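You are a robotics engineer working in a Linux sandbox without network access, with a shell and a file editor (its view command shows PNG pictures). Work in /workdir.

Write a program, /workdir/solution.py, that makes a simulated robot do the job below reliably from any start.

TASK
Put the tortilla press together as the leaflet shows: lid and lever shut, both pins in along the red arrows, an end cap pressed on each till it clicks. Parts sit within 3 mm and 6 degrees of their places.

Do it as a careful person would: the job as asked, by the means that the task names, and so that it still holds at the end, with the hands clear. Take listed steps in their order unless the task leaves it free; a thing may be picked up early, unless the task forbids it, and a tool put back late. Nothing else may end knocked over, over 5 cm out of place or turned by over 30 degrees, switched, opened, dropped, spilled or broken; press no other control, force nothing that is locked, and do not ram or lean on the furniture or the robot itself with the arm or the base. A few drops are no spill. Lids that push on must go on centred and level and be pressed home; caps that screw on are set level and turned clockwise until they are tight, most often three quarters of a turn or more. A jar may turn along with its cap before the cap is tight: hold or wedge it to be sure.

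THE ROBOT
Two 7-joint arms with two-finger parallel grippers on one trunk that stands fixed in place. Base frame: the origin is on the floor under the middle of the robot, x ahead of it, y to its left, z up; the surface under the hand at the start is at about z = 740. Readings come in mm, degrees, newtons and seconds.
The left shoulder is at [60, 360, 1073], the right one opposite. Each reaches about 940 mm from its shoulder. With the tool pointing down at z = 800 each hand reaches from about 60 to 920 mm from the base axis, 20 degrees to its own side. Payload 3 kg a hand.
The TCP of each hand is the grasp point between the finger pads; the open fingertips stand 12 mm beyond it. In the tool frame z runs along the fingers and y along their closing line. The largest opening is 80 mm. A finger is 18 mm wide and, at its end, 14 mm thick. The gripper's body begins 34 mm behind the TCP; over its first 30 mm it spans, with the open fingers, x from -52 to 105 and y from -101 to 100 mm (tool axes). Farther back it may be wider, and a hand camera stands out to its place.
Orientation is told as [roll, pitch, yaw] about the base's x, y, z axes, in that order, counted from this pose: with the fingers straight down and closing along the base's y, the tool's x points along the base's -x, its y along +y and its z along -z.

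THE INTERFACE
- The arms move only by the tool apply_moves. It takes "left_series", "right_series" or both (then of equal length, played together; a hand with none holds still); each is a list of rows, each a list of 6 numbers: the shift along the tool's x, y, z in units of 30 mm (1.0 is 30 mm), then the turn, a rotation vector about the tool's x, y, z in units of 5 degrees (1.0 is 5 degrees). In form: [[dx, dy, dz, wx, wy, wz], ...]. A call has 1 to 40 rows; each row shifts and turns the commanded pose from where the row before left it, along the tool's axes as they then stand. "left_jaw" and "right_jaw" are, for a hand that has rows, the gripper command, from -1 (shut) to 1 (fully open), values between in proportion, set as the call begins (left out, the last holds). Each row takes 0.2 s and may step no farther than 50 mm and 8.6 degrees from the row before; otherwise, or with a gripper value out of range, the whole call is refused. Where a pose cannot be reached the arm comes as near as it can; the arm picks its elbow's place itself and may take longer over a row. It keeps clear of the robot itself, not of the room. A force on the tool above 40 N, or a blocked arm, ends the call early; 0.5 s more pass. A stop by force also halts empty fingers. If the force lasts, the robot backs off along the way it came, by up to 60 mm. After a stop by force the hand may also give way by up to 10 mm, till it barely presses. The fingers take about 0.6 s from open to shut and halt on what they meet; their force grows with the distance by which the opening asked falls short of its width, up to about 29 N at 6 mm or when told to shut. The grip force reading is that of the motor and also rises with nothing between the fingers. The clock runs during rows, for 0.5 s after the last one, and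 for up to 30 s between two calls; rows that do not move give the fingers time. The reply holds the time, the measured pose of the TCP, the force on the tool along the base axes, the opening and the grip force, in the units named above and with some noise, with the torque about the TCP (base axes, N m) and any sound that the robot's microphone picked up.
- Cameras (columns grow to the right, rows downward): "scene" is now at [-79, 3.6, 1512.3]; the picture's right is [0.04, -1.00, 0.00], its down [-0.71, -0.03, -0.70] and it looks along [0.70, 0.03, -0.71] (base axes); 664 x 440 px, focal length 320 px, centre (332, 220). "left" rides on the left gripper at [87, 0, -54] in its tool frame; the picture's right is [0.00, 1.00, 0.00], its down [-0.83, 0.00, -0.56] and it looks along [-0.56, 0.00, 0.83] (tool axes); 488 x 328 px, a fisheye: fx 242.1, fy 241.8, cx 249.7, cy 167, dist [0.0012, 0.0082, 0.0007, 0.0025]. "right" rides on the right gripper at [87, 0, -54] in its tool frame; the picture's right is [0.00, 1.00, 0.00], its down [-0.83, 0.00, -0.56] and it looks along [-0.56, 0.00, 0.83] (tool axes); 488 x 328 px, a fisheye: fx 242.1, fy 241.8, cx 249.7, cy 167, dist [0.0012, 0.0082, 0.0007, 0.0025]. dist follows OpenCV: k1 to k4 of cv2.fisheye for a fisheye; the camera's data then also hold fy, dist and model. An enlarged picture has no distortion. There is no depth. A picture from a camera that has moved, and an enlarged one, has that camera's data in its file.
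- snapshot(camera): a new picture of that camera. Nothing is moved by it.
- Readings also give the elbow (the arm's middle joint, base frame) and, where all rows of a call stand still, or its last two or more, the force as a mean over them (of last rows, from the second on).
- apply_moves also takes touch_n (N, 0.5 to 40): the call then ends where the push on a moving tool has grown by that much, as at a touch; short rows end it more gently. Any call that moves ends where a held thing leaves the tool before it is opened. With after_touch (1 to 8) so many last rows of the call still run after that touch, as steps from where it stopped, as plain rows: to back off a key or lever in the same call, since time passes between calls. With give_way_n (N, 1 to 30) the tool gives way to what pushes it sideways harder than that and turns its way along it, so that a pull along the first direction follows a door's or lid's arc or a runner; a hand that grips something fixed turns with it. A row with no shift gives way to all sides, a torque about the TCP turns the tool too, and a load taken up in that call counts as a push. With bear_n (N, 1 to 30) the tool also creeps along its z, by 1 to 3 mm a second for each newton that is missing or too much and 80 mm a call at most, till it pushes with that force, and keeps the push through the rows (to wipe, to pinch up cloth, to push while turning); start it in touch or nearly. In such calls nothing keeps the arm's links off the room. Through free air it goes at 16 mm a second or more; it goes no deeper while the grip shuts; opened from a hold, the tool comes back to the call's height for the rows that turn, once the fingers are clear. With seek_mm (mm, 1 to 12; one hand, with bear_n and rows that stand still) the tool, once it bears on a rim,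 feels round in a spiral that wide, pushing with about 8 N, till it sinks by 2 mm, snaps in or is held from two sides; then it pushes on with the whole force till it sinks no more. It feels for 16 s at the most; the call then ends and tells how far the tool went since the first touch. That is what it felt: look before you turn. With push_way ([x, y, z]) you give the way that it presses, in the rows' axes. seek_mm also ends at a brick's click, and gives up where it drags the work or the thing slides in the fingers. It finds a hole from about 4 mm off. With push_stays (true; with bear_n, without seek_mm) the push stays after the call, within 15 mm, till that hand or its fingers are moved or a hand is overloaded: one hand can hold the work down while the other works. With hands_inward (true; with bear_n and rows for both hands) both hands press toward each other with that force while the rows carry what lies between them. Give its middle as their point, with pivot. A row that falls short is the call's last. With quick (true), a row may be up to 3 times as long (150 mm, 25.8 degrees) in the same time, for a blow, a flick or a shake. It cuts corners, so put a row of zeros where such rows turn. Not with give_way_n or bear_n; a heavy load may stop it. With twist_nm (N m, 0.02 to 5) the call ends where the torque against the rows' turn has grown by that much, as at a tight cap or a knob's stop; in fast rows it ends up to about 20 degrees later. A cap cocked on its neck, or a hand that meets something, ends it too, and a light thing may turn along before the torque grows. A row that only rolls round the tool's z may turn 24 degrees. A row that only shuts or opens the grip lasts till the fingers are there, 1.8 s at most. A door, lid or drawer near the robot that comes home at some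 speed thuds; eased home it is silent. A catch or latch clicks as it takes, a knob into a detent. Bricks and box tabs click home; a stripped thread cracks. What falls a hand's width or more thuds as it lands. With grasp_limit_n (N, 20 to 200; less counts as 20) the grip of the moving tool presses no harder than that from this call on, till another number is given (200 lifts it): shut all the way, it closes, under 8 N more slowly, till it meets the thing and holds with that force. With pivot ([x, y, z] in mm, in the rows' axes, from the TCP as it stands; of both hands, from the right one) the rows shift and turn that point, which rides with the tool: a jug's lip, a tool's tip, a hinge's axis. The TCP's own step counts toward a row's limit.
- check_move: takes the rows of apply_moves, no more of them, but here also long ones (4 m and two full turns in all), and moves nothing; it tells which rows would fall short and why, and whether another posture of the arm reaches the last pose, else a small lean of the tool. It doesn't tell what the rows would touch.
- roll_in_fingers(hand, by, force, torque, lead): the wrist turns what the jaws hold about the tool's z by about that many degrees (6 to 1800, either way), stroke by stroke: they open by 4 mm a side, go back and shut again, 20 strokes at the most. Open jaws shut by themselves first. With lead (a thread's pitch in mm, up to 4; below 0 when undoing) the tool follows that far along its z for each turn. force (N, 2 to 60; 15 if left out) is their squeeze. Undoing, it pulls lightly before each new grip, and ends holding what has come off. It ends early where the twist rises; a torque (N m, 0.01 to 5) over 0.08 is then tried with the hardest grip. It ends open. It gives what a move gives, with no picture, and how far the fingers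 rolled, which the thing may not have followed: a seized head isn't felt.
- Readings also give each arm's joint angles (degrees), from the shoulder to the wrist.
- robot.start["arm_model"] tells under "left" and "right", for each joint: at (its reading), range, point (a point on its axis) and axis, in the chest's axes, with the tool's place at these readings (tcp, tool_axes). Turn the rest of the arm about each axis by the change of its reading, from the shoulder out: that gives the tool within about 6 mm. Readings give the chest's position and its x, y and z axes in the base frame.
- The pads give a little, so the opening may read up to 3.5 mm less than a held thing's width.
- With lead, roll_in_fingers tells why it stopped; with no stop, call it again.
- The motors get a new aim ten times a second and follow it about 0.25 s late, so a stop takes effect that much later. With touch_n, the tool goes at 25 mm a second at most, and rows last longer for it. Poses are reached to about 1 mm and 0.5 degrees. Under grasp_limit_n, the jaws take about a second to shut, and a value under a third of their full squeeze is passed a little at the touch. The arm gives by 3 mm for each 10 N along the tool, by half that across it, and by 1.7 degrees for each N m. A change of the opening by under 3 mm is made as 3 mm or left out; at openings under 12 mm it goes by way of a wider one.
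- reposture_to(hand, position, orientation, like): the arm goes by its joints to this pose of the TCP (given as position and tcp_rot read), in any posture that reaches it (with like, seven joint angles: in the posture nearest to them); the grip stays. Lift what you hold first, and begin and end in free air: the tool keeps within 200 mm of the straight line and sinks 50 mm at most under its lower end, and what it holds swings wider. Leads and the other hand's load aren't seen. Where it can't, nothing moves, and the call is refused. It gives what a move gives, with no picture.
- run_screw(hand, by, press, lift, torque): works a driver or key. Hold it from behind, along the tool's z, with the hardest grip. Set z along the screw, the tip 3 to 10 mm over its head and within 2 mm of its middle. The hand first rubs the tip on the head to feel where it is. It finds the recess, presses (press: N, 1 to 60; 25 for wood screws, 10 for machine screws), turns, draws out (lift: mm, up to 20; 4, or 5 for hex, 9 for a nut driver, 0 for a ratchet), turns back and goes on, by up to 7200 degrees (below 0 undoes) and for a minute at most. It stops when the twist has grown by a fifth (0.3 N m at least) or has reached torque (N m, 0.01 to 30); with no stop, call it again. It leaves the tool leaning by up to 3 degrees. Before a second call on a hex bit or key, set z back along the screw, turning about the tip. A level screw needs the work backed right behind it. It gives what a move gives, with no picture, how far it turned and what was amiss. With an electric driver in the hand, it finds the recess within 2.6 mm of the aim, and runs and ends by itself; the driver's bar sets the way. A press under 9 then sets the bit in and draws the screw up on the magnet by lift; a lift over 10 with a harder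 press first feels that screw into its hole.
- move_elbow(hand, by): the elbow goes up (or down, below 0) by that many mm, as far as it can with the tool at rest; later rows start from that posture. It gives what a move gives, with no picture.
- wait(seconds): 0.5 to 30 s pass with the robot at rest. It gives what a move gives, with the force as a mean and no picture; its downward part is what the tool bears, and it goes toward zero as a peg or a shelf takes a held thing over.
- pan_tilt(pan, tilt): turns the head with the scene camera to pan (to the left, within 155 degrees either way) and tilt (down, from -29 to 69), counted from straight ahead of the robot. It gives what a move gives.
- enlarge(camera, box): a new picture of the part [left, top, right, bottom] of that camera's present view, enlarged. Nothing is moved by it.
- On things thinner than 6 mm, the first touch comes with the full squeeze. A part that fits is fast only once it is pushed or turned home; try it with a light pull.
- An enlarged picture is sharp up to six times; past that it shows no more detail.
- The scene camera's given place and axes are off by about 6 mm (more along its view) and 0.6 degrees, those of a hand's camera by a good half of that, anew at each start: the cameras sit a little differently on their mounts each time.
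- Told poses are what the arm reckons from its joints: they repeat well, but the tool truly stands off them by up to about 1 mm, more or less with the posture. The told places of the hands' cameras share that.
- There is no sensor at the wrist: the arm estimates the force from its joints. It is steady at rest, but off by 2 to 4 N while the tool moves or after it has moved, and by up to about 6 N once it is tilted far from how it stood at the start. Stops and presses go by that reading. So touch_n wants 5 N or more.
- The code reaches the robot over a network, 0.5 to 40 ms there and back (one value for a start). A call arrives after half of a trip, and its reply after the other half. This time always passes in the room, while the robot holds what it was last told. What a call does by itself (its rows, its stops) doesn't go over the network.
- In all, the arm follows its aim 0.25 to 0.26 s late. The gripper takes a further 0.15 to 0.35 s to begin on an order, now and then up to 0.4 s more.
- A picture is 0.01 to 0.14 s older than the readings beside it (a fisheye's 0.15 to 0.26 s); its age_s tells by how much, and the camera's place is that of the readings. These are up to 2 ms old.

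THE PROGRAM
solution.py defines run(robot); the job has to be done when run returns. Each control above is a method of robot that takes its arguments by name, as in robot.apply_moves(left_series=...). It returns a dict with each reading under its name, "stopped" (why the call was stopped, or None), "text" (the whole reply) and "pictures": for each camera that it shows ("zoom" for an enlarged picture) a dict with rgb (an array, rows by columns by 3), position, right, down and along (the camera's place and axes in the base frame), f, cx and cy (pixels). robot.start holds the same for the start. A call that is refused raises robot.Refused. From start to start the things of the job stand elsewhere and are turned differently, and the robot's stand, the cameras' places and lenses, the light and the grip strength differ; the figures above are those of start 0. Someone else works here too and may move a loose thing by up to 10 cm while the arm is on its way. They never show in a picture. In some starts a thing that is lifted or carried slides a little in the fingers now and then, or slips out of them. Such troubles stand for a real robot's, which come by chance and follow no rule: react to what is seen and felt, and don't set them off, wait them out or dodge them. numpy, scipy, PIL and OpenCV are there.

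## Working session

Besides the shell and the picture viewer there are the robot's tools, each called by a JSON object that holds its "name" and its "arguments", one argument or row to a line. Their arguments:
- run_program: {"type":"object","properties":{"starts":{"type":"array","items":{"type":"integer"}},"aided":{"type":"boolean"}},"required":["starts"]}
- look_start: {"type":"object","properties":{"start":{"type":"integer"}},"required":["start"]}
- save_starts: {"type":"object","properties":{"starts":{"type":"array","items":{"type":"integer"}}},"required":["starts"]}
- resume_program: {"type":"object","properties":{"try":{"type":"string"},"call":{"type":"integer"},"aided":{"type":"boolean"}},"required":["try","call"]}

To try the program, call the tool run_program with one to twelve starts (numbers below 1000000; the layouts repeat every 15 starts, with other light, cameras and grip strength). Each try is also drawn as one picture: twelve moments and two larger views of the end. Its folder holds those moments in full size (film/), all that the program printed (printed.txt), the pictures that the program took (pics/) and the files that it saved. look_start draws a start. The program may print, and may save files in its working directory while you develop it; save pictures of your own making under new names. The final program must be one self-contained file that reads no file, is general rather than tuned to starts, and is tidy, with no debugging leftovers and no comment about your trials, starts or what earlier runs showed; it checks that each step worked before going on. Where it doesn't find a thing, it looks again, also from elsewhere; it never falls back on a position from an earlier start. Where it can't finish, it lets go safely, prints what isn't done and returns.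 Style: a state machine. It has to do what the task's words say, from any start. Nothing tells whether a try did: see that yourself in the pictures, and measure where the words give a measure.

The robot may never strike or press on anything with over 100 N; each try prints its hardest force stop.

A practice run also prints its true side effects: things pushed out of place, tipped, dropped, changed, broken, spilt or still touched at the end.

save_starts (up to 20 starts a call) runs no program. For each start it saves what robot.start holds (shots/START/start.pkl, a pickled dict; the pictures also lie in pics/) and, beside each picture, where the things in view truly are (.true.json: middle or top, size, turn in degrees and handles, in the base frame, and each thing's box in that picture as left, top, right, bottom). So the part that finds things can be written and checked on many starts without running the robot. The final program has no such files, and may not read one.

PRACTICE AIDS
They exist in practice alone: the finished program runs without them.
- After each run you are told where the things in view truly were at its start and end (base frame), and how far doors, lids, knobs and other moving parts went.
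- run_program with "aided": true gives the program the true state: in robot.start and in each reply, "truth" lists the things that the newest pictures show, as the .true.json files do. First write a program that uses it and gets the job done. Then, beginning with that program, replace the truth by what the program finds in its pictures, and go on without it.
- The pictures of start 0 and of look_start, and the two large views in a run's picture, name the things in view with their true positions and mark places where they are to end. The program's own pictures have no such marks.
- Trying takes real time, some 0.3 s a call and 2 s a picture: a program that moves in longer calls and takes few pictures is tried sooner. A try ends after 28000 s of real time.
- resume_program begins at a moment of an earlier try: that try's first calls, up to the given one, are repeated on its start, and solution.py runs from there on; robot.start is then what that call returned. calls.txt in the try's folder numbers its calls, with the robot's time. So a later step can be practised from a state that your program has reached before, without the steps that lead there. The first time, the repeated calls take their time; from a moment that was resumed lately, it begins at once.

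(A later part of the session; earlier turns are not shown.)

```bash
cd /workdir && cat src/50_arm.py src/60_plan.py
```

```text
# ---------------------------------------------------------------- the arms

class Trouble(Exception):
    """A step did not go as it should."""


MOUNT = Pose([86.6, 0, -53.7], frame_along([-0.5616, 0, 0.8274], EY))       # a hand's camera in tool axes
FISHEYE_F, FISHEYE_CENTRE, FISHEYE_SIZE = 242.0, np.array([249.7, 167.0]), np.array([488, 328])
STILL = [[0.0] * 6]
PALM_ROOM = 3.0         # mm that the body of a hand stays farther from things than its fingers


def rows_through(poses):
    return [np.r_[a.inv(b.p) / 30, turn_vector(a.R.T @ b.R) / 5].tolist() for a, b in zip(poses, poses[1:])]


def room(tool, opening, bodies, limit=30.0):
    """How far a hand at that pose is from the bodies and the table, up to `limit`."""
    least = limit
    for shape, extra in ((PALM, PALM_ROOM), (fingers_shape(round(opening)), 0.0)):
        least = min(least, tool(shape.corners)[:, 2].min() - TABLE_Z - extra)
        least = clearance(shape, tool, bodies, least + extra) - extra
    return least


class Load:
    """A thing in a hand."""

    def __init__(self, thing, place, grip):
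        self.thing, self.grip = thing, grip
        self.place = self.first_place = place       # its pose in tool axes, now and when it was gripped
        self.lined_up = None        # the tool's pose from which the thing was last moved into the press
        self.tries = 0


class Arm:
    def __init__(self, rig, side):
        self.rig, self.side = rig, side
        self.sign = 1 if side == "left" else -1
        self.shoulder = np.array([60.0, 360.0 * self.sign, 1073.0])
        self.park = Pose([480, 510 * self.sign, 1050], DOWN)
        self.upright = np.array([19 * self.sign, -16, 0, 139, 0, 57, 19 * self.sign])       # joint angles when parked
        self.camera = Camera(3.0, 0.4)
        self.offset = np.zeros(3)       # from the told TCP to where the told camera puts it
        self.load = None
        self.told, self.joints, self.opening, self.force = Pose(), self.upright, 80.0, np.zeros(3)

    def read(self, reply):
        if self.side + "_position" in reply:
            angles = Rotation.from_euler("xyz", reply[self.side + "_tcp_rot"], degrees=True)
            self.told = Pose(reply[self.side + "_position"], angles.as_matrix() @ DOWN)
            self.joints, self.opening = np.array(reply[self.side + "_joint angles"]), reply[self.side + "_opening"]
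            self.force = np.array(reply.get(self.side + "_mean force", reply[self.side + "_contact_force"]))

    @property
    def pose(self):
        return self.told.shifted(self.offset)

    @property
    def hand(self):
        return [(PALM, self.pose), (fingers_shape(round(self.opening)), self.pose)]

    @property
    def other(self):
        return self.rig.arms["right" if self.side == "left" else "left"]

    def lean_and_twist(self, tool):
        """The tool's lean as a rotation vector, its yaw as the wrist gets there, and the middle of the wrist's range."""
        axis = tool.R[:, 2]
        lean = unit([axis[1], -axis[0], 0]) * angle_between(-EZ, axis)
        middle = heading(tool.p - 207 * axis - self.shoulder) - 45 * self.sign
        return lean, middle + wrap(Pose(R=turn(-lean) @ tool.R).yaw - middle), middle

    def spans(self, tool, margin):
        """Whether the arm is long enough; the tool may hold many positions."""
        x, y, z = ((self.shoulder - tool.p) @ tool.R).T
        return np.hypot(np.hypot(x, y) - 88, z + 207) < 719.4 - margin

    def reaches(self, tool, margin=10.0):
        if tool.R[2, 2] > -0.5 or not self.spans(tool, margin):
            return False
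        _, twist, middle = self.lean_and_twist(tool)
        return abs(twist - middle) < 155 - margin

    def line(self, start, goal, step):
        """Poses from start to goal, about `step` mm apart, that turn the wrist the way it can go."""
        (lean, twist, _), (lean_to, twist_to, _) = self.lean_and_twist(start), self.lean_and_twist(goal)
        count = math.ceil(max(norm(goal.p - start.p), 5 * math.hypot(norm(lean_to - lean), twist_to - twist), 0.01) / step)
        return [Pose(start.p + part * (goal.p - start.p),
                     turn(lean + part * (lean_to - lean)) @ rz(twist + part * (twist_to - twist)) @ DOWN)
                for part in np.arange(1, count + 1) / count]

    def play(self, rows, **options):
        """Runs rows; tells whether a touch that was asked for ended them."""
        for first in range(0, len(rows), 38):
            reply = self.rig.call("apply_moves", **{self.side + "_series": rows[first:first + 38] + STILL * 2}, **options)
            if self.load and self.opening < 3:
                name, self.load = self.load.thing.name, None
                raise Trouble(f"the {name} slipped out of the {self.side} hand")
            if reply["stopped"] and "touch_n" not in options:
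                raise Trouble(f"the {self.side} arm was stopped: {reply['stopped']}")
            if reply["stopped"]:
                return True
        return False

    def follow(self, poses, **options):
        touched = self.play(rows_through([self.pose, *poses]), **options)
        distance, angle = self.pose.gap(poses[-1])
        if not touched and (distance > 15 or angle > 6):
            raise Trouble(f"the {self.side} arm fell short by {distance:.0f} mm and {angle:.0f} degrees")
        return touched

    def move(self, goal, step=15, **options):
        return self.follow(self.line(self.pose, goal, step), **options)

    def feel(self, goal, force=8):
        """Goes slowly, and tells whether it touched something on the way."""
        return self.move(goal, 4, touch_n=force)

    def settle(self, goal):
        for _ in range(4):
            distance, angle = self.pose.gap(goal)
            if distance < 0.25 and angle < 0.2:
                break
            self.move(goal, 6)

    def shift_rows(self, by, step):
        """Rows that shift the commanded pose, which under a load is not the measured one."""
        count = max(1, math.ceil(norm(by) / step))
        return [np.r_[by @ self.pose.R / (30 * count), 0, 0, 0].tolist()] * count

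    def shift(self, by, step=10, **options):
        return self.play(self.shift_rows(by, step), **options)

    def jaws(self, opening):
        if opening == 0 or abs(opening - self.opening) > 2:
            self.play(STILL * 4, **{self.side + "_jaw": min(opening / 40 - 1, 1.0)})

    def free(self, tool, bodies, limit):
        """The clearance of the hand and its load at that pose, up to `limit`."""
        least = room(tool, self.opening, bodies, limit)
        if self.load:
            shape, pose = self.load.thing.shape, tool @ self.load.place
            least = clearance(shape, pose, bodies, min(least, pose(shape.corners)[:, 2].min() - TABLE_Z))
        return least

    def routes(self, goal):
        """Ways to a goal that keep clear of what is known, the lowest first."""
        bodies = self.rig.world.bodies() + self.other.hand
        start, margin = self.pose, 18.0 if self.load else 35.0
        rise, sink = (self.free(pose, bodies, margin) for pose in (start, goal))
        for inward, height in itertools.product((0, 60, 150), (0, 70, 100, 130, 170, 220, 280, 350)):
            first, last = (Pose([*pose.p[:2], max(pose.p[2], TABLE_Z + height)], pose.R) for pose in (start, goal))
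            near_first, near_last = (pose.shifted(-inward * EX) for pose in (first, last))
            corners = [start, first, near_first, near_last, last, goal]
            limits = [min(rise, margin) - 3, min(rise, margin) - 3, margin, min(sink, margin) - 3, min(sink, margin) - 3]
            legs = [(self.line(a, b, 20 if self.load else 35), limit)
                    for a, b, limit in zip(corners, corners[1:], limits) if max(a.gap(b)) > 0.01]
            if all(self.reaches(pose, -8) and self.free(pose, bodies, limit + 1) >= limit
                   for leg, limit in legs for pose in leg):
                yield [leg for leg, _ in legs]

    def travel(self, goal):
        if max(self.pose.gap(goal)) < 3:
            return
        legs = next(self.routes(goal), None)
        if legs is None:
            raise Trouble(f"there is no free way for the {self.side} arm")
        self.follow([pose for leg in legs for pose in [*leg, leg[-1]]])

    def retire(self):
        """Parks the hand, and straightens the arm if its elbow has wandered."""
        self.travel(self.park)
        if np.abs(self.joints - self.upright).max() > 35:
            with contextlib.suppress(Trouble):      # if the other arm is in the way, the next time will do
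                self.rig.call("reposture_to", hand=self.side, position=self.park.p.tolist(), orientation=[0, 0, 0],
                              like=self.upright.tolist())

    def look(self, middle, radius):
        """An enlarged view of a ball in the room."""
        self.rig.call("wait", seconds=0.5)
        seen = (self.pose @ MOUNT).inv(middle)
        pixel = FISHEYE_CENTRE + FISHEYE_F * unit(seen[:2]) * math.atan2(norm(seen[:2]), seen[2])
        half = min(FISHEYE_F * math.atan2(radius, norm(seen)), FISHEYE_SIZE[1] / 2)
        pixel = np.clip(pixel, half, FISHEYE_SIZE - half)
        reply = self.rig.call("enlarge", camera=self.side, box=np.r_[pixel - half, pixel + half].tolist())
        picture = reply["pictures"]["zoom"]
        self.offset = (told_pose(picture) @ MOUNT.inv).p - self.told.p
        return View(picture, self.camera, self.hand + self.other.hand)

    def viewpoints(self, point, distance, yaws, leans):
        """Tool poses in reach and clear of things, from which the camera looks at a point in these directions."""
        bodies = self.rig.world.bodies() + self.other.hand
        for farther, lean, yaw in itertools.product((0, 60, 130), leans, yaws):
            camera = Pose(R=rz(yaw) @ ry(lean) @ DOWN) @ MOUNT
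            tool = Pose(point - (distance + farther) * camera.R[:, 2], camera.R) @ MOUNT.inv
            if self.reaches(tool, 15) and self.free(tool, bodies, 36) > 35:
                yield tool


class Rig:
    """The robot, with its readings kept up to date."""

    def __init__(self, robot, world):
        self.robot, self.world = robot, world
        self.arms = {side: Arm(self, side) for side in ("left", "right")}
        self.scene = Camera(6.0, 0.6)
        self.head = robot.start["head pan, tilt"]
        self.sounds = []
        for arm in self.arms.values():
            arm.read(robot.start)

    def call(self, control, **arguments):
        try:
            reply = getattr(self.robot, control)(**arguments)
        except self.robot.Refused as refusal:
            raise Trouble(f"{control} was refused: {refusal}") from refusal
        for arm in self.arms.values():
            arm.read(reply)
        if reply.get("heard"):
            self.sounds.append(str(reply["heard"]))
        return reply

    def overview(self):
        """A sharp picture of the whole table, put together from enlargements of the scene camera."""
        self.call("wait", seconds=0.5)
        whole = View(self.call("snapshot", camera="scene")["pictures"]["scene"], self.scene)
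        tiles = []
        for x, y in itertools.product((630, 930), (-380, 50, 480)):
            middle = np.array([[x, y, TABLE_Z]])
            half = whole.size * (whole.f * 300 / whole.pose.inv(middle)[0, 2] / whole.size[0])
            pixel = np.clip(whole.project(middle)[0], half, whole.size - half)
            reply = self.call("enlarge", camera="scene", box=np.r_[pixel - half, pixel + half].tolist())
            tiles.append(reply["pictures"]["zoom"])
        return View(stitched(tiles), self.scene, [body for arm in self.arms.values() for body in arm.hand])


# ---------------------------------------------------------------- planning

HOVER = 90.0        # mm that a hand stands back from a grip to look at it


def backed(tool, by):
    return tool @ Pose(-by * EZ)


class Seating:
    """How an arm works at the press: its grip, the seat as rolled for it, and how far short of that it stops."""

    def __init__(self, arm, grip, seat, short, cost):
        self.arm, self.grip, self.seat, self.short, self.cost = arm, grip, seat, short, cost


class Picking:
    """How an arm takes a thing."""

    def __init__(self, arm, thing, grip, roll, rise):
        self.arm, self.thing, self.grip, self.roll, self.rise = arm, thing, grip, roll, rise

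    @property
    def tool(self):
        return (rolled(self.thing.pose, self.roll) @ self.grip.pose).shifted(self.rise * EZ)


@functools.lru_cache(maxsize=None)
def approaches(index, grip):
    """The ways to a step's seat that keep a hand off the press, as (roll, short, tool poses in the base's axes)."""
    step, base, ways = STEPS[index], Pose(TABLE_Z * EZ), []
    for roll in step.rolls:
        for short in (8, 18, 28) if step.kind is PIN_KIND and grip.width else (0,):
            out = step.out if grip.width else 20 * unit(step.out)
            tools = [rolled(step.seat, roll).shifted(by) @ grip.pose for by in (short * unit(out), out)]
            if room(base @ tools[0], min(grip.opening, 32), [(press_shape(index), base)], 2) > 1:
                ways.append((roll, short, [*tools, tools[0].toward(tools[1], 0.5)]))
                break
    return ways


class Planner:
    """Chooses arms, grips and places that are in reach and clear of things."""

    def __init__(self, world, arms):
        self.world, self.arms = world, arms
        self.blocked = []       # tool poses on the way to which a hand has met something

    def seatings(self, index, base, others, grips=None, margin=2.0):
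        """The ways to work at a step's seat, roughly the best first; they cost more where they lean or are tight."""
        step = STEPS[index]
        for rank, grip in enumerate(grips or step.kind.grips):
            for (roll, short, tools), side in itertools.product(approaches(index, grip), step.sides):
                arm, tools, gap = self.arms[side], [base @ tool for tool in tools], 20.0
                if all(arm.reaches(tool, 6 + 2 * margin) for tool in tools):
                    for tool in tools:
                        gap = room(tool, grip.opening, others, gap) if gap > margin else gap
                    if gap > margin:
                        cost = abs(roll) + 100 / gap - 5 + 10 * rank / len(step.kind.grips)
                        yield Seating(arm, grip, rolled(step.seat, roll), short, cost)

    def seating(self, *arguments):
        return min(itertools.islice(self.seatings(*arguments), 3), key=lambda seating: seating.cost, default=None)

    def pickings(self, thing, grips, arms=None, others=None, margin=8.0):
        others = self.world.bodies(thing) if others is None else others
        kind = thing.kind
        for roll, rise, grip, arm in itertools.product(kind.rolls, kind.rises, grips, arms or self.arms.values()):
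            picking = Picking(arm, thing, grip, roll, rise)
            tool = picking.tool
            if (arm.reaches(tool, margin) and arm.reaches(backed(tool, HOVER), 0)
                    and not any(max(tool.gap(pose)) < 8 for pose in self.blocked)
                    and all(room(backed(tool, by), grip.opening, others, 2) > 1 for by in (0, 25))
                    and clearance(PALM, tool, [thing.body], 5) > PALM_ROOM):
                yield picking

    def present_seatings(self, part):
        """The best seating for the present step with each arm and grip that has one."""
        world, best = self.world, {}
        for seating in sorted(self.seatings(world.done, world.base.pose, world.bodies(part, world.base)),
                              key=lambda seating: seating.cost):
            best.setdefault((seating.arm, seating.grip), seating)
        return best

    def fetching(self, part):
        """The best way to take a part so that the same hand can fit it, or None."""
        seatings = self.present_seatings(part)
        return next((way for way in self.pickings(part, part.kind.grips) if (way.arm, way.grip) in seatings), None)

    def tasks(self, first):
        """What the hands have to do at the press from a step on to the end of its hinge, as (step's index, grips)."""
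        last = first // 3 * 3 + 2
        return [(last - 1, [BACKING])] + [(index, STEPS[index].kind.grips) for index in range(last, first - 1, -1)]

    def hinge_cost(self, base, first, margin):
        """How awkward those tasks are with the base at that pose; infinite if one can't be done."""
        world, cost = self.world, 0.0
        if world.inside(base(FEET)) < 4 + 1.5 * margin:
            cost = 20.0 if first < 3 else math.inf
        for index, grips in self.tasks(first):
            others = world.bodies(world.base, *world.used_up(index, base))
            seating = self.seating(index, base, others, grips, margin)
            if seating is None:
                return math.inf
            cost += seating.cost
        return cost

    def blocks(self, base):
        """Whether the press at that pose would be in the way of taking the next parts."""
        for index in range(self.world.done, self.world.done // 3 * 3 + 3):
            kind, press = STEPS[index].kind, [(press_shape(index), base)]
            ways = [way for thing in self.world.parts(kind)
                    for way in itertools.islice(self.pickings(thing, kind.grips, others=[]), 4)]
            if ways and all(clearance(PALM, way.tool, press) < 12 for way in ways):
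                return True
        return False

    def work_places(self, spacing, away):
        """Poses of the base, at least so far away, at which the present hinge can be finished, the best first."""
        world, base, poses, rated = self.world, self.world.base, [], []
        grid = np.array([[x, y, base.pose.p[2]] for x in range(540, 840, spacing) for y in range(-120, 300, spacing)])
        grid = grid[np.linalg.norm(grid - base.pose.p, axis=1) >= away]
        for yaw in range(-150, -49, 10):
            spanned = [np.any([self.arms[side].spans(Pose(grid, rz(yaw)) @ tools[0], 16) for grip in grips[:10]
                               for _, _, tools in approaches(index, grip) for side in STEPS[index].sides], axis=0)
                       for index, grips in self.tasks(world.done)]
            poses += [Pose(place, rz(yaw)) for place in grid[np.all(spanned, axis=0)]]
        others = world.bodies(base)
        for effort, pose in sorted(((norm(pose.p - base.pose.p) / 15 + abs(pose.yaw + 100) / 10, pose) for pose in poses),
                                   key=lambda pair: pair[0]):
            if sum(cost < effort + 2 for cost, _ in rated) >= 8:
                break
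            gap = clearance(base.shape, pose, others, 20) if world.inside(pose(FEET[:4])) > 25 else 0
            if gap > 7:
                cost = self.hinge_cost(pose, world.done, 4) + 100 / gap - 5
                if cost < math.inf:
                    later = min(self.hinge_cost(pose, 3, 4) / 2, 10) if world.done < 3 else 0
                    rated.append((effort + cost + later, pose))
        return (pose for _, pose in sorted(rated, key=lambda pair: pair[0]) if not self.blocks(pose))

    def tracks(self, goal, margin):
        """Ways for the base to slide to a goal without touching anything, the shortest first."""
        world, base = self.world, self.world.base
        start, others = base.pose, world.bodies(base)
        margin = min(margin, *(clearance(base.shape, pose, others) - 1 for pose in (start, goal)))
        feet = FEET if all(world.inside(pose(FEET)) > 10 for pose in (start, goal)) else FEET[:4]
        brink = min(8, world.inside(start(feet)) - 2)
        short_turn = wrap(goal.yaw - start.yaw)
        detours = sorted(itertools.product(range(-75, 76, 25), repeat=2), key=norm)
        for detour, turning, shares in itertools.product(detours, (short_turn, short_turn - math.copysign(360, short_turn)),
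                                                         ((0.5, 0.5), (0, 1), (0, 0), (1, 1))):
            if abs(turning) > 230:
                continue
            via = (start.p + goal.p) / 2 + [*detour, 0]
            corners = np.array([[*start.p, 0], *([*via, share * turning] for share in shares), [*goal.p, turning]])
            track = [Pose(place[:3], rz(place[3]) @ start.R) for a, b in zip(corners, corners[1:]) if norm(b - a) > 1
                     for place in np.linspace(a, b, math.ceil(norm((b - a) * [1, 1, 1, 3]) / 9) + 1)[1:]]
            if track and all(world.inside(pose(feet)) > brink and clearance(base.shape, pose, others) > margin
                             for pose in track[::2]):
                yield track

    def sliding(self, away=0):
        """How to bring the base to a work place, as (picking, track), or None."""
        world, base = self.world, self.world.base
        grips = ear_grips(TALL_BORE) * (world.done < 5) + ear_grips(LOW_BORE) * (world.done < 2)
        grips += [Grip(TALL_BORE[1] + 45, 66, way, 14, 34, pitch) for pitch in PITCHES for way in (1, -1) if world.done > 4]
        pickings, others = list(self.pickings(base, grips)), world.bodies(base)
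        places = ((goal, margin) for spacing, margin in ((18, 12), (8, 5))
                  for goal in itertools.islice(self.work_places(spacing, away), 12))
        for goal, margin in places:
            for track, picking in itertools.product(itertools.islice(self.tracks(goal, margin), 8), pickings):
                tools = [pose @ picking.grip.pose for pose in track]
                twists = [picking.arm.lean_and_twist(tool)[1] for tool in [picking.tool, *tools]]
                if (np.abs(np.diff(twists)).max() < 90 and all(picking.arm.reaches(tool) for tool in tools)
                        and all(room(tool, 80, others, 9) > 8 for tool in tools[::-2])):
                    return picking, track
        return None

    def handover(self, lever):
        """How one hand takes the lever and the other takes it over a quarter turn on, as (picking, pose, grip), or None."""
        pickings = list(self.pickings(lever, bar_grips([115, 55, 45], sides=SIDES[1:], pitches=both_ways(10, 20))))
        seatings = self.present_seatings(lever)
        grips = [grip for _, grip in seatings] + bar_grips([55, 115], sides=(0, 90, 270), pitches=[0])
        for grip, picking in itertools.product(grips, pickings):
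            given, taken, taker = picking.grip.pose, grip.pose, picking.arm.other
            apart = taken.p[1] - given.p[1]
            if (abs(apart) < 55 or given.R[1, 0] * apart > 0 or taken.R[1, 0] * apart < 0
                    or abs(given.R[:, 1] @ taken.R[:, 1]) > 0.5 or given.R[1, 2] * apart < -5 or taken.R[1, 2] * apart > 5):
                continue
            axes = frame_along(given.R[:, 2] + taken.R[:, 2], given.R[:, 2] - taken.R[:, 2])
            held = Pose([560, 0, TABLE_Z + 190], frame_along(-EZ, -picking.arm.sign * EY) @ axes.T)
            pose = held @ Pose(-(given.p + taken.p) / 2)
            if picking.arm.reaches(pose @ given) and taker.reaches(pose @ taken):
                return picking, pose, grip
        return None

    def places(self, part, near):
        """Free places on the table for a part, the nearest to a pose first."""
        world, lie = self.world, part.kind.lie
        others, middle = world.bodies(part), part.shape.middle
        poses = [Pose([x, y, TABLE_Z + lie.p[2]], rz(yaw) @ lie.R) @ Pose(-middle * [1, 1, 0])
                 for x in range(580, 860, 40) for y in range(-440, 520, 40) for yaw in yaws(30)]
        poses.sort(key=lambda pose: norm(pose(middle) - near(middle)) + angle_between(pose.R[:, 1], near.R[:, 1]) / 2)
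        return (pose for pose in poses
                if world.inside(pose(part.shape.corners)) > 45 and clearance(part.shape, pose, others) > 20)

    def laying(self, arm, part, grip, near):
        """A pose at which a hand can lay a part down and from which it can be fetched, or None."""
        others = self.world.bodies(part)
        fitting = list(self.present_seatings(part)) or list(itertools.product(self.arms.values(), part.kind.grips))
        for pose in self.places(part, near):
            down = next(self.pickings(Thing(part.kind, pose @ grip.laid), [grip], [arm], others, 20), None)
            if down and any(any(self.pickings(Thing(part.kind, pose), [fit_grip], [fitter], others, 20))
                            for fitter, fit_grip in fitting[:6]):
                return rolled(down.thing.pose, down.roll)
        return None

    def free_place(self, arm):
        pose = self.laying(arm, arm.load.thing, arm.load.grip, arm.pose @ arm.load.place)
        if pose is None:
            raise Trouble(f"there is no free place for the {arm.load.thing.name}")
        return pose

    def ferrying(self, part):
        """How to lay a part where it can be fetched from, as (picking, its new pose), or None."""
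        for picking in itertools.islice(self.pickings(part, part.kind.spare_grips, margin=1), 4):
            pose = self.laying(picking.arm, part, picking.grip, part.pose)
            if pose:
                return picking, pose
        return None
```

```bash
cd /workdir && cat src/70_skills.py
```

```text
# ---------------------------------------------------------------- looking and handling

IN_HAND = {LID_KIND: (0.5, 6, 4, 5, 0.5, 0.4), LEVER_KIND: (0.5, 6, 4, 5, 1, 0.5), PIN_KIND: (0.5, 4, 2, 5, 0.1, 1),
           CAP_KIND: (0.3, 2, 1.6, 1.5, 0.1, 1)}       # how far a part may lie from its grip, in mm and degrees
AT_SEAT = {LID_KIND: (2, 2, 0.3, 0.2, 0.2, 1), LEVER_KIND: (1, 2, 0.3, 0.2, 0.2, 1), PIN_KIND: (0.5, 5, 0.5, 0.5, 0.1, 0.5),
           CAP_KIND: (0.5, 5, 0.5, 1, 0.1, 1)}       # and from its seat
PINNED = {LID_KIND: (2, 0.1, 0.02, 0.02, 0.02, 1), LEVER_KIND: (1, 0.1, 0.05, 0.05, 0.05, 1),
          PIN_KIND: (0.1, 0.5, 0.1, 0.1, 0.1, 0.1), CAP_KIND: (0.1, 0.5, 0.1, 0.1, 0.1, 0.1)}       # and its play there
DEPTH_PER_ZOOM = 190.0      # mm by which the base is seen lower in a calibration, for each unit of a camera's zoom


def around(way):
    """Headings all round, the nearest to that one first."""
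    return [way + turned for turned in both_ways(*range(20, 181, 20))]


class Skills:
    """What the states are made of: each skill does its bit or raises Trouble."""

    def __init__(self, robot):
        self.world = World()
        self.rig = Rig(robot, self.world)
        self.arms = self.rig.arms
        self.planner = Planner(self.world, self.arms)
        self.anchor = None      # the base's pose as last seen in a view of the whole press
        self.views = []         # of the thing that was last located
        self.doubts = []        # (kind, pose) of finds that a closer look did not bear out

    def arm_near(self, point):
        return self.arms["left" if point[1] > 40 else "right"]

    def make_way(self, arm):
        arm.other.retire()

    def lost(self, thing):
        self.doubts.append((thing.kind, thing.pose))
        return Trouble(f"the {thing.name} is not where it was seen")

    def sight(self, arm, point, distance, radius, ways=None, leans=(0, -15, -30)):
        """A view of a point along one of those headings, or else along about that of the arm."""
        tool = next(arm.viewpoints(point, distance, ways or around(heading(point - arm.shoulder)), leans), None)
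        if tool is None:
            raise Trouble(f"the {arm.side} hand has no place to look from")
        arm.travel(tool)
        return arm.look(point, radius)

    def locate(self, arm, thing, ways=None, leans=(0, -15, -30)):
        """Finds a thing again from nearby, a long part from two sides."""
        self.make_way(arm)
        radius, lengthwise = thing.shape.radius + 35, heading(thing.pose.R[:, 1])
        self.views = [self.sight(arm, thing.middle, 130 + radius, radius, ways, leans)]
        if thing.kind in (LID_KIND, LEVER_KIND, PIN_KIND):
            first = heading(self.views[0].pose.R[:, 2])
            ways = sorted((first + turned for turned in (70, -70, 100, -100, 45, -45)),
                          key=lambda way: abs(math.cos(math.radians(way - lengthwise))))
            self.views.append(self.sight(arm, thing.middle, 130 + radius, radius, ways + around(first)))
        if not self.world.find(thing, self.views, self.world.nearby(thing, 30)):
            raise self.lost(thing)
        self.refit(thing)
        for rest in self.world.rests:
            if rest.pose and thing is not self.world.base and clearance(*rest.body, [thing.body]) < 25:
                self.world.find(rest, self.views, self.world.nearby(rest, 9))

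    def locate_cap(self, arm, cap):
        """Finds a cap again, and sees which of its ends is open."""
        for lean in (8, 0, -10, -20):
            axis = heading(cap.pose.R[:, 1])
            self.locate(arm, cap, [axis + end + turned for turned in both_ways(15, 30) for end in (180, 0)],
                        (lean, lean - 8, lean + 8))
            if stands(cap.pose):
                cap.pose = Pose(cap.pose.p, rx(-90))
                return
            view = self.views[0]
            facing = unit(cap.pose.inv(view.pose.p))[1]
            if abs(facing) > 0.42:
                if view.shows_hole(cap.pose(8 * np.sign(facing) * EY), cap.pose.R[:, 1], 9) != (facing > 0):
                    cap.pose = cap.pose @ HALF_TURN
                    self.refit(cap)
                return
        raise Trouble("the ends of the cap could not be seen")

    def refit(self, thing):
        """Makes a thing's pose exact by the views that were taken of it; the last one has to bear it out."""
        if thing is self.world.base:
            self.fit_press(self.views[-1:])
            return
        others = self.world.bodies(thing)
        guess = self.world.refine(thing, thing.pose, self.views, others)
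        guess = self.world.rate(thing, guess.pose, self.views[-1:], others, (1.5, 1), np.minimum(thing.kind.slack, 0.3))
        if guess.score < 0.52 or norm(guess.pose(thing.shape.middle) - thing.middle) > 12:
            raise self.lost(thing)
        thing.pose = guess.pose

    def apparent_base(self, view, reach):
        """The pose, maybe too high or too low, at which a camera that is not calibrated shows the base; or None."""
        base = self.world.base
        seen = Thing(ROUGH_BASE_KIND, base.pose)
        if not self.world.find(seen, [view], self.world.nearby(seen, reach), [base]):
            return None
        return self.world.rate(seen, seen.pose, [view], self.world.bodies(base)).pose

    def calibrate_camera(self, arm):
        """Finds how a hand's camera sits, from the base seen from three sides and from the finger pads.

        Its focal length is the one with which the base is seen to stand on the table.
        """
        base, others = self.world.base, self.world.bodies(self.world.base)
        arm.camera.pose, arm.camera.zoom = Pose(), 1.0
        self.make_way(arm)
        way, views = heading(base.middle - arm.shoulder), []
        for distance, turned in ((400, 15), (270, -5), (300, -45)):
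            view = self.sight(arm, base.middle, distance, 150, around(way + turned * arm.sign))
            views.append(view)
            seen = self.apparent_base(view, 45 if len(views) == 1 else 12)
            if seen is None:
                raise Trouble("the base is not where it was seen")
            ray = seen.p - view.pose.p
            depth_error = ray * (TABLE_Z - seen.p[2]) / ray[2]
            arm.camera.pose = view.told.inv @ view.pose.shifted(depth_error)
            base.pose = Pose(seen.p + depth_error, rz(seen.yaw))
        guesses = [Guess(base.shape, base.pose, (5, 5, 1, 0.1, 0.1, 3), list(views))]
        fit(views, guesses, others, [arm.camera], (10, 8, 6, 4, 2.5, 1.5, 1))
        for opening, places, radius in ((30, [0], 34), (80, [44, -44], 20)):
            arm.jaws(opening)
            close = [arm.look(arm.pose([0, y, 3]), radius) for y in places]
            for view in close:
                view.hands = []
            guesses.append(Guess(pads_shape(arm.opening), arm.pose, [0.01] * 6, close))
        fit(views, guesses, others, [arm.camera], (4, 2.5, 1.5, 1, 0.6))
        for _ in range(2):
            arm.camera.zoom *= 1 + np.clip((guesses[0].pose.p[2] - TABLE_Z) / DEPTH_PER_ZOOM, -0.015, 0.015)
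            fit(views, guesses, others, [arm.camera], (2.5, 1.5, 1, 0.6))
        if min(guess.support for guess in guesses) < 0.5:
            raise Trouble(f"the {arm.side} camera could not be calibrated")
        base.pose = guesses[0].pose

    def correct_scene_camera(self, view):
        """Shifts the scene camera so that it sees the base where the hands have seen it."""
        base, camera = self.world.base, self.rig.scene
        seen = self.apparent_base(view, 45)
        if seen:
            camera.pose = view.told.inv @ view.pose.shifted(base.pose.p - seen.p)
            fit([view], [Guess(base.shape, base.pose, [0.01] * 6)], cameras=[camera], reaches=(4, 2.5, 1.5))

    def take(self, picking):
        """Grips the thing that was last located, looking at it on the way down."""
        arm, thing, grip = picking.arm, picking.thing, picking.grip
        self.make_way(arm)
        arm.jaws(grip.opening)
        arm.travel(backed(picking.tool, HOVER))
        for back in (30, 20):
            self.views.append(arm.look(thing.middle, thing.shape.radius + 15))
            self.refit(thing)
            picking = next(self.planner.pickings(thing, [grip], [arm], margin=2), picking)
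            self.approach(picking, back)
        self.approach(picking, 0)
        self.grip(arm, thing, arm.pose.inv @ rolled(thing.pose, picking.roll), grip)

    def approach(self, picking, back):
        arm, goal = picking.arm, backed(picking.tool, back)
        if arm.feel(goal) and arm.pose.gap(goal)[0] > 2.5:
            self.planner.blocked.append(picking.tool)
            raise Trouble(f"something is in the way of the {picking.thing.name}")
        arm.settle(goal)

    def grip(self, arm, thing, place, grip):
        arm.jaws(0)
        if abs(arm.opening - grip.width) > 3:
            raise Trouble(f"the {arm.side} hand missed the {thing.name}")
        thing.pose, arm.load = None, Load(thing, place, grip)

    def comes_up(self, arm, height):
        """Raises what a hand has gripped, and tells whether it came up alone; if not, puts it back and lets go."""
        start = arm.pose
        if arm.feel(start.shifted(height * EZ), 14) or -arm.force[2] > (9.5 if arm.load.thing.kind is LID_KIND else 6):
            arm.move(start, 3)
            self.let_go(arm)
        return arm.load is not None

    def lift(self, arm):
        name = arm.load.thing.name
        if not self.comes_up(arm, 25):
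            raise Trouble(f"the {name} is caught on something")

    def let_go(self, arm, opening=None):
        load, arm.load = arm.load, None
        load.thing.pose = arm.pose @ load.place
        arm.jaws(opening or load.grip.opening)

    def back_off(self, arm):
        arm.move(backed(arm.pose, 20), 5)
        arm.move(backed(arm.pose, 30).shifted(10 * EZ))

    def get_clear(self, arm):
        """Raises a hand from wherever it has stopped; it keeps a part that comes out of the press and up with it."""
        if arm.load and arm.load.lined_up:
            lined_up, arm.load.lined_up = arm.load.lined_up, None
            if arm.feel(lined_up, 10) and arm.pose.gap(lined_up)[0] > 10:
                self.let_go(arm)
        if arm.load and arm.load.thing is self.world.base:
            self.let_go(arm)
        if arm.load:
            arm.load.thing.pose = None
        low = arm.pose.p[2] < TABLE_Z + 110
        if arm.load and (not low or self.comes_up(arm, 50)):
            return
        if low or norm(arm.pose.p - arm.other.pose.p) < 200:
            if arm.opening > 3:
                arm.jaws(max(arm.opening + 10, 26))
            arm.feel(backed(arm.pose, 60), 12)

    def lay(self, arm, pose):
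        """Puts what a hand holds down on the table, at that pose; the fingertips stay off the table."""
        tool = pose @ arm.load.place.inv
        arm.travel(tool.shifted(45 * EZ))
        arm.feel(tool.shifted((1.5 - room(tool, arm.opening, [], 5.5)) * EZ), 6)
        self.let_go(arm)
        self.back_off(arm)

    def slide(self, picking, track):
        """Slides the base along a track, with its weight partly taken off."""
        arm = picking.arm
        self.take(picking)
        tools = [arm.pose] + [pose @ arm.load.place.inv for pose in track]
        arm.follow([tool.shifted(5 * EZ) for tool in tools])
        arm.shift(-5 * EZ, 1, touch_n=12)
        self.let_go(arm)
        self.back_off(arm)
        self.locate(arm, self.world.base)

    def see_load(self, arm, view):
        """Finds how the part lies in the hand, where it may have slid."""
        load = arm.load
        thing, others, pivot, last = load.thing, self.world.bodies(), load.grip.pose.p, arm.pose @ load.place
        for scale, enough in ((1, 0.58), (2, 0.42)):
            if thing.kind is CAP_KIND:
                rough = Guess(PLAIN_CAP, last, scale * np.array([0.3, 0.7, 0.7, 0.7, 0.1, 1]))
                fit([view.reds], [rough], reaches=(8 * scale, 5, 3, 2))
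                starts, reaches = [rough.pose, last], (1.5, 1.2, 0.8)
            else:
                slides = scale * np.array(list(itertools.product(both_ways(4, 8), both_ways(4), both_ways(5, 10))))
                starts = [last @ Pose([0, y, z] + pivot, rx(pitch)) @ Pose(-pivot) for y, z, pitch in slides]
                reaches = (3, 2, 1.2, 0.8)
            guesses = [self.world.rate(thing, start, [view], others, reaches, IN_HAND[thing.kind],
                                       arm.pose @ load.first_place) for start in starts]
            whole = 0.9 * guesses[0].shown + 1
            best = max(guesses, key=lambda guess: guess.score * min(1, guess.shown / whole)
                       - 0.003 * sum(guess.pose.gap(last)))
            if best.score > enough:
                load.place = arm.pose.inv @ best.pose
                return
        raise Trouble(f"the {thing.name} has shifted in the hand")

    def see_ears(self, arm, view, hole):
        """Corrects the place of the base by the ears of one hinge, as they show in a close view."""
        world, base = self.world, self.world.base
        held = [(arm.load.thing.shape, arm.pose @ arm.load.place)] if arm.load else []
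        guess = Guess(BASE, base.pose, (1, 1, 0.5, 0.01, 0.01, 0.01), expected=self.anchor, focus=(hole, 38))
        fit([view], [guess], world.bodies(base) + world.seated() + held, reaches=(4, 2.5, 1.5, 1))
        if guess.shown > 40:
            if guess.support < 0.4 or guess.pose.gap(self.anchor)[0] > 4.5:
                raise Trouble("the base is not where it was seen")
            base.pose = guess.pose

    def look_at_work(self, arm, step):
        """Sees the hinge and the part in the hand in one picture."""
        base = self.world.base
        if step.small:
            hole = base.pose(step.hole + 24 * unit(step.out))
            view = arm.look((hole + arm.pose.p) / 2, norm(hole - arm.pose.p) / 2 + 35)
        else:
            view = arm.look(arm.pose([35, 0, 25]), 120)
        if arm.load:
            self.see_load(arm, view)
        self.see_ears(arm, view, step.hole)

    def line_up(self, arm, step, where):
        """Brings the part in the hand to a pose in the base's axes, till the camera shows it there."""
        near = False
        for _ in range(6):
            goal = self.world.base.pose @ where @ arm.load.place.inv
            if arm.pose.gap(goal)[0] > 5 and arm.feel(goal):
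                raise Trouble(f"the {arm.load.thing.name} has met something")
            arm.settle(goal)
            if near:
                arm.load.lined_up = goal
                return
            self.look_at_work(arm, step)
            distance, angle = (arm.pose @ arm.load.place).gap(self.world.base.pose @ where)
            near = distance < 1.3 and angle < 2.5
        raise Trouble(f"the {arm.load.thing.name} could not be lined up")

    def bring(self, seating, step):
        """Carries the part in the hand to above the way into its seat, and looks."""
        arm = seating.arm
        arm.travel(self.world.base.pose @ seating.seat.shifted(1.2 * step.out + 35 * EZ) @ arm.load.place.inv)
        self.look_at_work(arm, step)

    def short_of(self, arm, step):
        """How far the part in the hand still is from its seat, along the way in."""
        return (self.world.base.pose.inv((arm.pose @ arm.load.place).p) - step.seat.p) @ unit(step.out)

    def view_press(self, step):
        """Two views of the press from about where a step is done, or of the whole press if there is no step."""
        base, arm = self.world.base, self.arms[step.sides[0] if step else "left"]
        self.make_way(arm)
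        point = base.pose(step.hole * [1, 0.9 if step.small else 0.6, 1] if step else 50 * EZ)
        distance, radius = (270, 150) if step is None else (190, 95) if step.small else (230, 130)
        return [self.sight(arm, point, distance, radius, around(base.pose.yaw + 90 + turned)) for turned in (35, -35)]

    def fit_press(self, views, more=(), left_out=()):
        """Fits the base, each part on it and some more guesses, all as things of their own; gives the parts' poses."""
        world, base = self.world, self.world.base
        whole = Guess(BASE, base.pose, (2, 2, 0.7, 0.03, 0.03, 0.5))
        parts = [Guess(step.kind.shape, base.pose @ step.seat, PINNED[step.kind]) for step in STEPS[:world.done]]
        for reaches in ((4, 2.5), (1.5, 1)):
            fit(views, [whole, *parts, *more], world.bodies(base, *left_out), reaches=reaches)
            for guess in (*parts, *more):
                guess.expected = whole.pose @ base.pose.inv @ guess.expected
            base.pose = self.anchor = whole.pose
        if whole.support < 0.4:
            raise Trouble("the base is not where it was seen")
        return [guess.pose for guess in parts]

    def find_seated(self, step, part, views):
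        """Tells whether a part shows at or near its seat, and gives it that pose."""
        world, best = self.world, None
        starts = [step.seat @ HALF_TURN] * (step.kind is LID_KIND) + [step.seat]
        starts += [step.seat.shifted(out * unit(step.out)) for out in np.arange(7, norm(step.out) - 5, 7) if step.small]
        for start in starts:
            guess = Guess(part.shape, world.base.pose @ start, AT_SEAT[step.kind])
            self.fit_press(views, [guess], [part])
            colours = [view.colour_fit(part.shape, guess.pose, world.bodies(part), 1) for view in views if step.small]
            guess.score = guess.support * min(colours, default=1) * min(1, guess.shown / 50)
            best = guess if best is None or guess.score > best.score else best
            if step.small and best.score > 0.65:
                break
        there = best.score > 0.5 and step.offsets(world.base.pose.inv @ best.pose)[0] > -2.5
        if there:
            part.pose = best.pose
        return there

    def set_fingertips(self, index, grip, out, others):
        """Puts shut fingertips against the end of a pin or cap that is `out` mm from its seat, and pushes it home."""
        step, base = STEPS[index], self.world.base
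        seating = self.planner.seating(index, base.pose, others, [grip])
        if seating is None:
            raise Trouble(f"the {step.name} is out of reach")
        arm = seating.arm

        def tool(by):
            return base.pose @ seating.seat.shifted(by * unit(step.out)) @ grip.pose

        arm.jaws(0)
        arm.travel(backed(tool(out + 6), 55))
        self.see_ears(arm, arm.look(base.pose(step.hole), 70), step.hole)
        if arm.feel(tool(out + 6)):
            raise Trouble(f"something is in the way of the {step.name}")
        arm.settle(tool(out + 6))
        arm.feel(tool(0), 10)
        return arm

    def withdraw(self, arm, step):
        arm.shift(self.world.base.pose.R @ unit(step.out) * 5, 3)
        self.back_off(arm)

    def press_together(self, most):
        """Both hands press toward each other till the cap clicks or gives way, then ease off; tells whether it clicked."""
        self.rig.sounds.clear()
        arms = self.arms.values()
        ways = {arm.side: arm.sign * self.world.base.pose.R[:, 0] for arm in arms}

        def shift(by, step):
            self.rig.call("apply_moves", **{arm.side + "_series": arm.shift_rows(by * ways[arm.side], step) + STILL * 3
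                                            for arm in arms})

        def force():
            return min(-arm.force @ ways[arm.side] for arm in arms)

        pressed = peak = 0.0
        while not self.rig.sounds and force() < most and pressed < 26 and (peak < 10 or force() > peak):
            peak = max(peak, force())
            shift(1.5, 0.75)
            pressed += 1.5
        while pressed > 0 and force() > 3:
            ease = min(pressed, 0.5 * force())
            shift(-ease, 1.5)
            pressed -= ease
        return bool(self.rig.sounds)
```

```bash
cd /workdir && cat src/80_job.py
```

```text
# ---------------------------------------------------------------- the state machine

MOST_SETBACKS = 20


class Job(Skills):
    """Each state is a method that returns the next state, or None at the end."""

    def __init__(self, robot):
        super().__init__(robot)
        self.calibrated = self.corrected = False
        self.checked = False        # whether the present hinge has been looked at since anything happened to it
        self.searched = False       # whether the hands have searched the table since the last survey
        self.placed_for = None      # the step for which the base was last slid into place
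        self.part = self.seating = None
        self.presses, self.clicked = 0, False
        self.setbacks = self.stuck = 0      # in all, and since the last step was done

    @property
    def step(self):
        return STEPS[self.world.done]

    def run(self):
        state = self.survey
        while state and self.setbacks <= MOST_SETBACKS:
            try:
                state = state()
            except Exception as trouble:        # whatever has gone wrong, the hands must not stay in the work
                state = self.setback(trouble, self.recover)
        self.finish()
        left = [step.name for step in STEPS[self.world.done:]]
        print("Not done: " + ", ".join(left) + "." if left else "The press is put together.")

    def setback(self, reason, state):
        print(f"Setback: {reason}.")
        self.setbacks += 1
        self.stuck += 1
        return state

    def holder(self, thing):
        return next((arm for arm in self.arms.values() if arm.load and arm.load.thing is thing), None)

    def missing(self):
        return [thing for thing in (self.world.base, *self.world.loose) if thing.pose is None and not self.holder(thing)]

    def unaccounted(self):
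        """A part for the present step that is near its seat or has not been found, if there is one."""
        seat = self.world.base.pose @ self.step.seat
        near = [part for part in self.world.parts(self.step.kind) if norm(part.middle - seat(part.shape.middle)) < 60]
        return next(iter(near + [part for part in self.missing() if part.kind is self.step.kind]), None)

    def survey(self):
        """Finds all things with the scene camera."""
        world = self.world
        for arm in self.arms.values():
            arm.retire()
        view = self.rig.overview()
        if self.calibrated and not self.corrected:
            self.correct_scene_camera(view)
            self.corrected = True
        if not world.find(world.table, [view], world.haunts(world.table)) and world.table.pose is None:
            raise Trouble("the table was not found")
        things = [thing for thing in world.things if not self.holder(thing)]
        for thing in things:
            thing.pose = None
        for thing in things:
            world.find(thing, [view], world.haunts(thing), doubts=self.doubts if thing in world.loose else ())
        self.checked = self.searched = False
        return self.calibrate if world.base.pose else self.look_around

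    def look_around(self):
        """Searches the table with the hands' cameras for what the scene camera did not find."""
        world = self.world
        for y, x in itertools.product((90, 270, 450, -90, -270, -450), (90, 270)):
            point = np.array([world.table.pose.p[0] + x, world.table.pose.p[1] + y, TABLE_Z])
            arm = self.arm_near(point)
            if self.missing():
                self.make_way(arm)
                view = self.sight(arm, point, 330, 200)
                for thing in self.missing():
                    world.find(thing, [view], [(lies, [(point, 100)]) for lies, _ in world.haunts(thing)])
        self.searched = True
        if world.base.pose is None:
            raise Trouble("the base was not found")
        return self.calibrate

    def calibrate(self):
        if self.calibrated:
            return self.resume
        for arm in self.arms.values():
            self.calibrate_camera(arm)
        self.calibrated = True
        return self.survey

    def resume(self):
        """Goes on after a survey, with the part in the hand if there is one."""
        world = self.world
        arm = next((arm for arm in self.arms.values() if arm.load), None)
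        self.locate(arm.other if arm else self.arm_near(world.base.middle), world.base)
        if arm is None:
            return self.plan
        arm.load.tries += 1
        if arm.load.tries > 1 or self.planner.hinge_cost(world.base.pose, world.done, 2) == math.inf:
            return self.put_aside
        return self.carry_on

    def carry_on(self):
        """Leads to the state that fits the part in the hand, if that can be done with the present grip."""
        arm = self.holder(self.part)
        self.seating = self.planner.present_seatings(self.part).get((arm, arm.load.grip))
        if self.seating is None:
            return self.put_aside
        self.make_way(arm)
        return {PIN_KIND: self.insert_pin, CAP_KIND: self.put_cap}.get(self.step.kind, self.set_down)

    def put_aside(self):
        """Lays the part in the hand on the table, to take it anew."""
        arm = self.holder(self.part)
        self.lay(arm, self.planner.free_place(arm))
        return self.setback(f"the {self.part.name} has to be taken anew", self.plan)

    def plan(self):
        """Chooses what comes next."""
        world, planner = self.world, self.planner
        if not world.loose:
            return self.centre
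        if not self.checked and (world.done % 3 or self.unaccounted()):
            return self.check
        if self.step.small and self.stuck > 3:
            return self.uncover
        if self.missing() and not self.searched:
            return self.look_around
        cost = planner.hinge_cost(world.base.pose, world.done, 2)
        awkward = cost > 25 or planner.blocks(world.base.pose)
        if cost == math.inf or (awkward and world.done % 3 == 0 and self.placed_for != world.done):
            return self.move_base
        parts = world.parts(self.step.kind)
        if not parts:
            raise Trouble(f"no {self.step.kind.name} was found")
        self.part = next((part for part in parts if planner.fetching(part)), parts[0])
        return self.fetch

    def move_base(self):
        """Slides the base to where both hands can work on the present hinge."""
        sliding = self.planner.sliding()
        again, self.placed_for = self.placed_for == self.world.done, self.world.done
        if sliding is None and again:
            raise Trouble("there is no place for the base where the hands can work")
        if sliding is None:
            return self.plan
        self.slide(*sliding)
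        self.checked = False
        return self.setback("the base had to be moved again", self.plan) if again else self.plan

    def uncover(self):
        """Slides the base well away, as a small part that can't be found or taken may lie under it or close by."""
        self.stuck, self.doubts = 0, []
        sliding = next(filter(None, map(self.planner.sliding, (120, 80, 40))), None)
        if sliding is None:
            return self.plan
        self.slide(*sliding)
        return self.survey

    def fetch(self):
        """Takes the part so that it can be fitted, or else leads to a state that makes this possible."""
        world, part, step = self.world, self.part, self.step
        picking = self.planner.fetching(part)
        arm = picking.arm if picking else self.arm_near(part.middle)
        if not step.small:
            self.locate(arm, world.base)
        (self.locate_cap if step.kind is CAP_KIND else self.locate)(arm, part)
        picking = self.planner.fetching(part)
        if picking is None:
            overturned = step.kind is LEVER_KIND and part.pose.R[2, 2] < 0.7
            return self.hand_over if overturned and self.planner.handover(part) else self.ferry
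        self.take(picking)
        self.lift(picking.arm)
        return self.carry_on

    def hand_over(self):
        """Turns a lever that lies on its side upright, by passing it from one hand to the other."""
        picking, pose, grip = self.planner.handover(self.part)
        giver, taker, lever = picking.arm, picking.arm.other, self.part
        self.take(picking)
        self.lift(giver)
        giver.travel(pose @ giver.load.place.inv)
        giver.settle(pose @ giver.load.place.inv)
        self.views = [giver.look(giver.pose.p, 120)]
        self.see_load(giver, self.views[0])
        lever.pose = giver.pose @ giver.load.place
        taker.jaws(44)
        taker.travel(backed(lever.pose @ grip.pose, 110))
        for back in (45, 0):
            self.views.append(taker.look(lever.middle, 120))
            self.refit(lever)
            if taker.feel(backed(lever.pose @ grip.pose, back)):
                raise Trouble("the hands could not pass the lever")
        taker.settle(lever.pose @ grip.pose)
        self.grip(taker, lever, taker.pose.inv @ lever.pose, grip)
        giver.load = None
        giver.jaws(44)
        giver.move(backed(giver.pose, 110), 10)
        giver.move(giver.pose.shifted(120 * giver.sign * EY))
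        return self.carry_on

    def ferry(self):
        """Lays a part that is out of reach, or lies awkwardly, where it can be fetched."""
        ferrying = self.planner.ferrying(self.part)
        if ferrying is None:
            raise Trouble(f"the {self.part.name} is out of reach")
        picking, pose = ferrying
        self.take(picking)
        self.lift(picking.arm)
        self.lay(picking.arm, pose)
        return self.setback(f"the {self.part.name} had to be laid down elsewhere first", self.plan)

    def set_down(self):
        """Lowers the lid or the lever, with its knuckle between the ears."""
        step, seating, arm = self.step, self.seating, self.seating.arm
        self.bring(seating, step)
        for aside in (0, 0, 1.2, -1.2):
            seat = seating.seat.shifted(aside * EX)
            self.line_up(arm, step, seat.shifted(step.out))
            arm.feel(self.world.base.pose @ seat.shifted(-2 * EZ) @ arm.load.place.inv)
            if self.short_of(arm, step) < 2:
                self.let_go(arm)
                self.back_off(arm)
                return self.check
            arm.move(self.world.base.pose @ seat.shifted(step.out) @ arm.load.place.inv, 5)
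        raise Trouble(f"the {step.name} does not go between the ears")

    def insert_pin(self):
        """Slides the pin in along the red arrow, as far as the fingers can hold it."""
        step, seating, arm = self.step, self.seating, self.seating.arm
        way = unit(step.out)
        self.bring(seating, step)
        for rise in (0, 0, 1.5, -1.5):
            seat = seating.seat.shifted(rise * EZ)
            self.line_up(arm, step, seat.shifted(step.out))
            for short in (42, seating.short):
                arm.feel(self.world.base.pose @ seat.shifted(short * way) @ arm.load.place.inv, 7)
                self.look_at_work(arm, step)
                if self.short_of(arm, step) > short + 4:
                    break
            else:
                self.let_go(arm, 28)
                self.back_off(arm)
                return self.push_pin
            arm.shift(self.world.base.pose.R @ way * (norm(step.out) - self.short_of(arm, step)), 4)
        raise Trouble("the pin does not go in")

    def push_pin(self):
        """Pushes the pin home with the fingertips."""
        world, step = self.world, self.step
        out = step.offsets(world.base.pose.inv @ self.part.pose)[0]
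        self.make_way(self.arms[step.sides[0]])
        arm = self.set_fingertips(world.done, BACKING, out, world.bodies(world.base, self.part))
        self.part.pose = world.base.pose @ step.seat
        self.withdraw(arm, step)
        return self.check

    def put_cap(self):
        """Slides the cap onto the pin and presses it till it clicks, while the other hand backs the pin's head."""
        world, step, seating, arm = self.world, self.step, self.seating, self.seating.arm
        self.bring(seating, step)
        self.set_fingertips(world.done - 1, BACKING, 4, world.bodies(world.base))
        for rise in (0, 2.5, -2.5):
            seat = seating.seat.shifted(rise * EZ)
            self.line_up(arm, step, seat.shifted(step.out))
            arm.feel(world.base.pose @ seat @ arm.load.place.inv, 10)
            if self.short_of(arm, step) < 6:
                break
            arm.shift(world.base.pose.R @ unit(step.out) * (norm(step.out) - self.short_of(arm, step)), 4)
        else:
            raise Trouble("the cap does not go onto the pin")
        self.presses, self.clicked = 1, self.press_together(21)
        self.let_go(arm, 26)
        self.withdraw(arm.other, STEPS[world.done - 1])
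        self.withdraw(arm, step)
        return self.check

    def press_cap(self):
        """Presses a cap that is on its pin, but has not clicked, with the fingertips."""
        world, step = self.world, self.step
        others = world.bodies(world.base, self.part)
        self.arms[step.sides[0]].retire()
        backer = self.set_fingertips(world.done - 1, BACKING, 12, others)
        presser = self.set_fingertips(world.done, PRESSING, 12, others)
        self.presses, self.clicked = self.presses + 1, self.press_together(30) or self.clicked
        self.withdraw(backer, STEPS[world.done - 1])
        self.withdraw(presser, step)
        return self.check

    def check(self):
        """Looks whether the present part is in its seat, or else the one before it still is, and leads on accordingly."""
        world, reached = self.world, self.world.done
        views = self.view_press(self.step)
        self.checked = True
        self.part = self.unaccounted()
        while self.part is None or not self.find_seated(self.step, self.part, views):
            if self.part:
                self.setback(f"the {self.step.name} is not in its seat", None)
            if world.done % 3 == 0:
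                return self.plan
            self.part = world.count_out()
        step = self.step
        out, aside, angle = step.offsets(world.base.pose.inv @ self.part.pose)
        fault = f"the {step.name} is {out:.1f} mm out, {aside:.1f} mm aside and {angle:.1f} degrees off"
        if step.kind is PIN_KIND and out > 2.5:
            return self.setback(fault, self.push_pin)
        if step.kind is CAP_KIND and (out > 2 or not (self.clicked or self.presses > 2)):
            return self.setback(fault if self.clicked else "the cap has not clicked", self.press_cap)
        if not step.small and (out > 2.5 or aside > 2.5 or angle > 4.5):
            return self.setback(fault, self.plan)
        world.count_in(self.part)
        self.presses, self.clicked = 0, False
        if world.done > reached:
            self.stuck, self.doubts, self.planner.blocked = 0, [], []
        return self.plan

    def centre(self):
        """Centres lid and lever, which have play on their pins, by shutting the fingers on both."""
        world, aim = self.world, 0.0
        for attempt in range(4):
            poses = self.fit_press(self.view_press(None))
            askew = [(world.base.pose.inv @ pose @ step.seat.inv)(55 * EZ)[0]
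                     for step, pose in zip(STEPS, poses) if not step.small]
            aim -= np.mean(askew) if attempt else 0
            picking = next(self.planner.pickings(world.base, centring_grips(aim)), None)
            if max(np.abs(askew)) < 1.4 or attempt == 3 or picking is None:
                break
            self.take(picking)
            self.let_go(picking.arm)
            self.back_off(picking.arm)
        print("The lid lies {:.1f} mm and the lever {:.1f} mm off the middle.".format(*np.abs(askew)))
        return None

    def recover(self):
        """Gets the hands clear without dropping anything, then starts over from a survey."""
        for arm in self.arms.values():
            self.get_clear(arm)
        return self.survey

    def finish(self):
        """Lays down what the hands still hold, and takes them away."""
        def empty(arm):
            if arm.load:
                self.lay(arm, self.planner.free_place(arm))

        for action, arm in itertools.product((self.get_clear, empty, Arm.retire), self.arms.values()):
            try:
                action(arm)
            except Trouble as trouble:
                print(f"Setback: {trouble}.")


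def run(robot):
    Job(robot).run()
```

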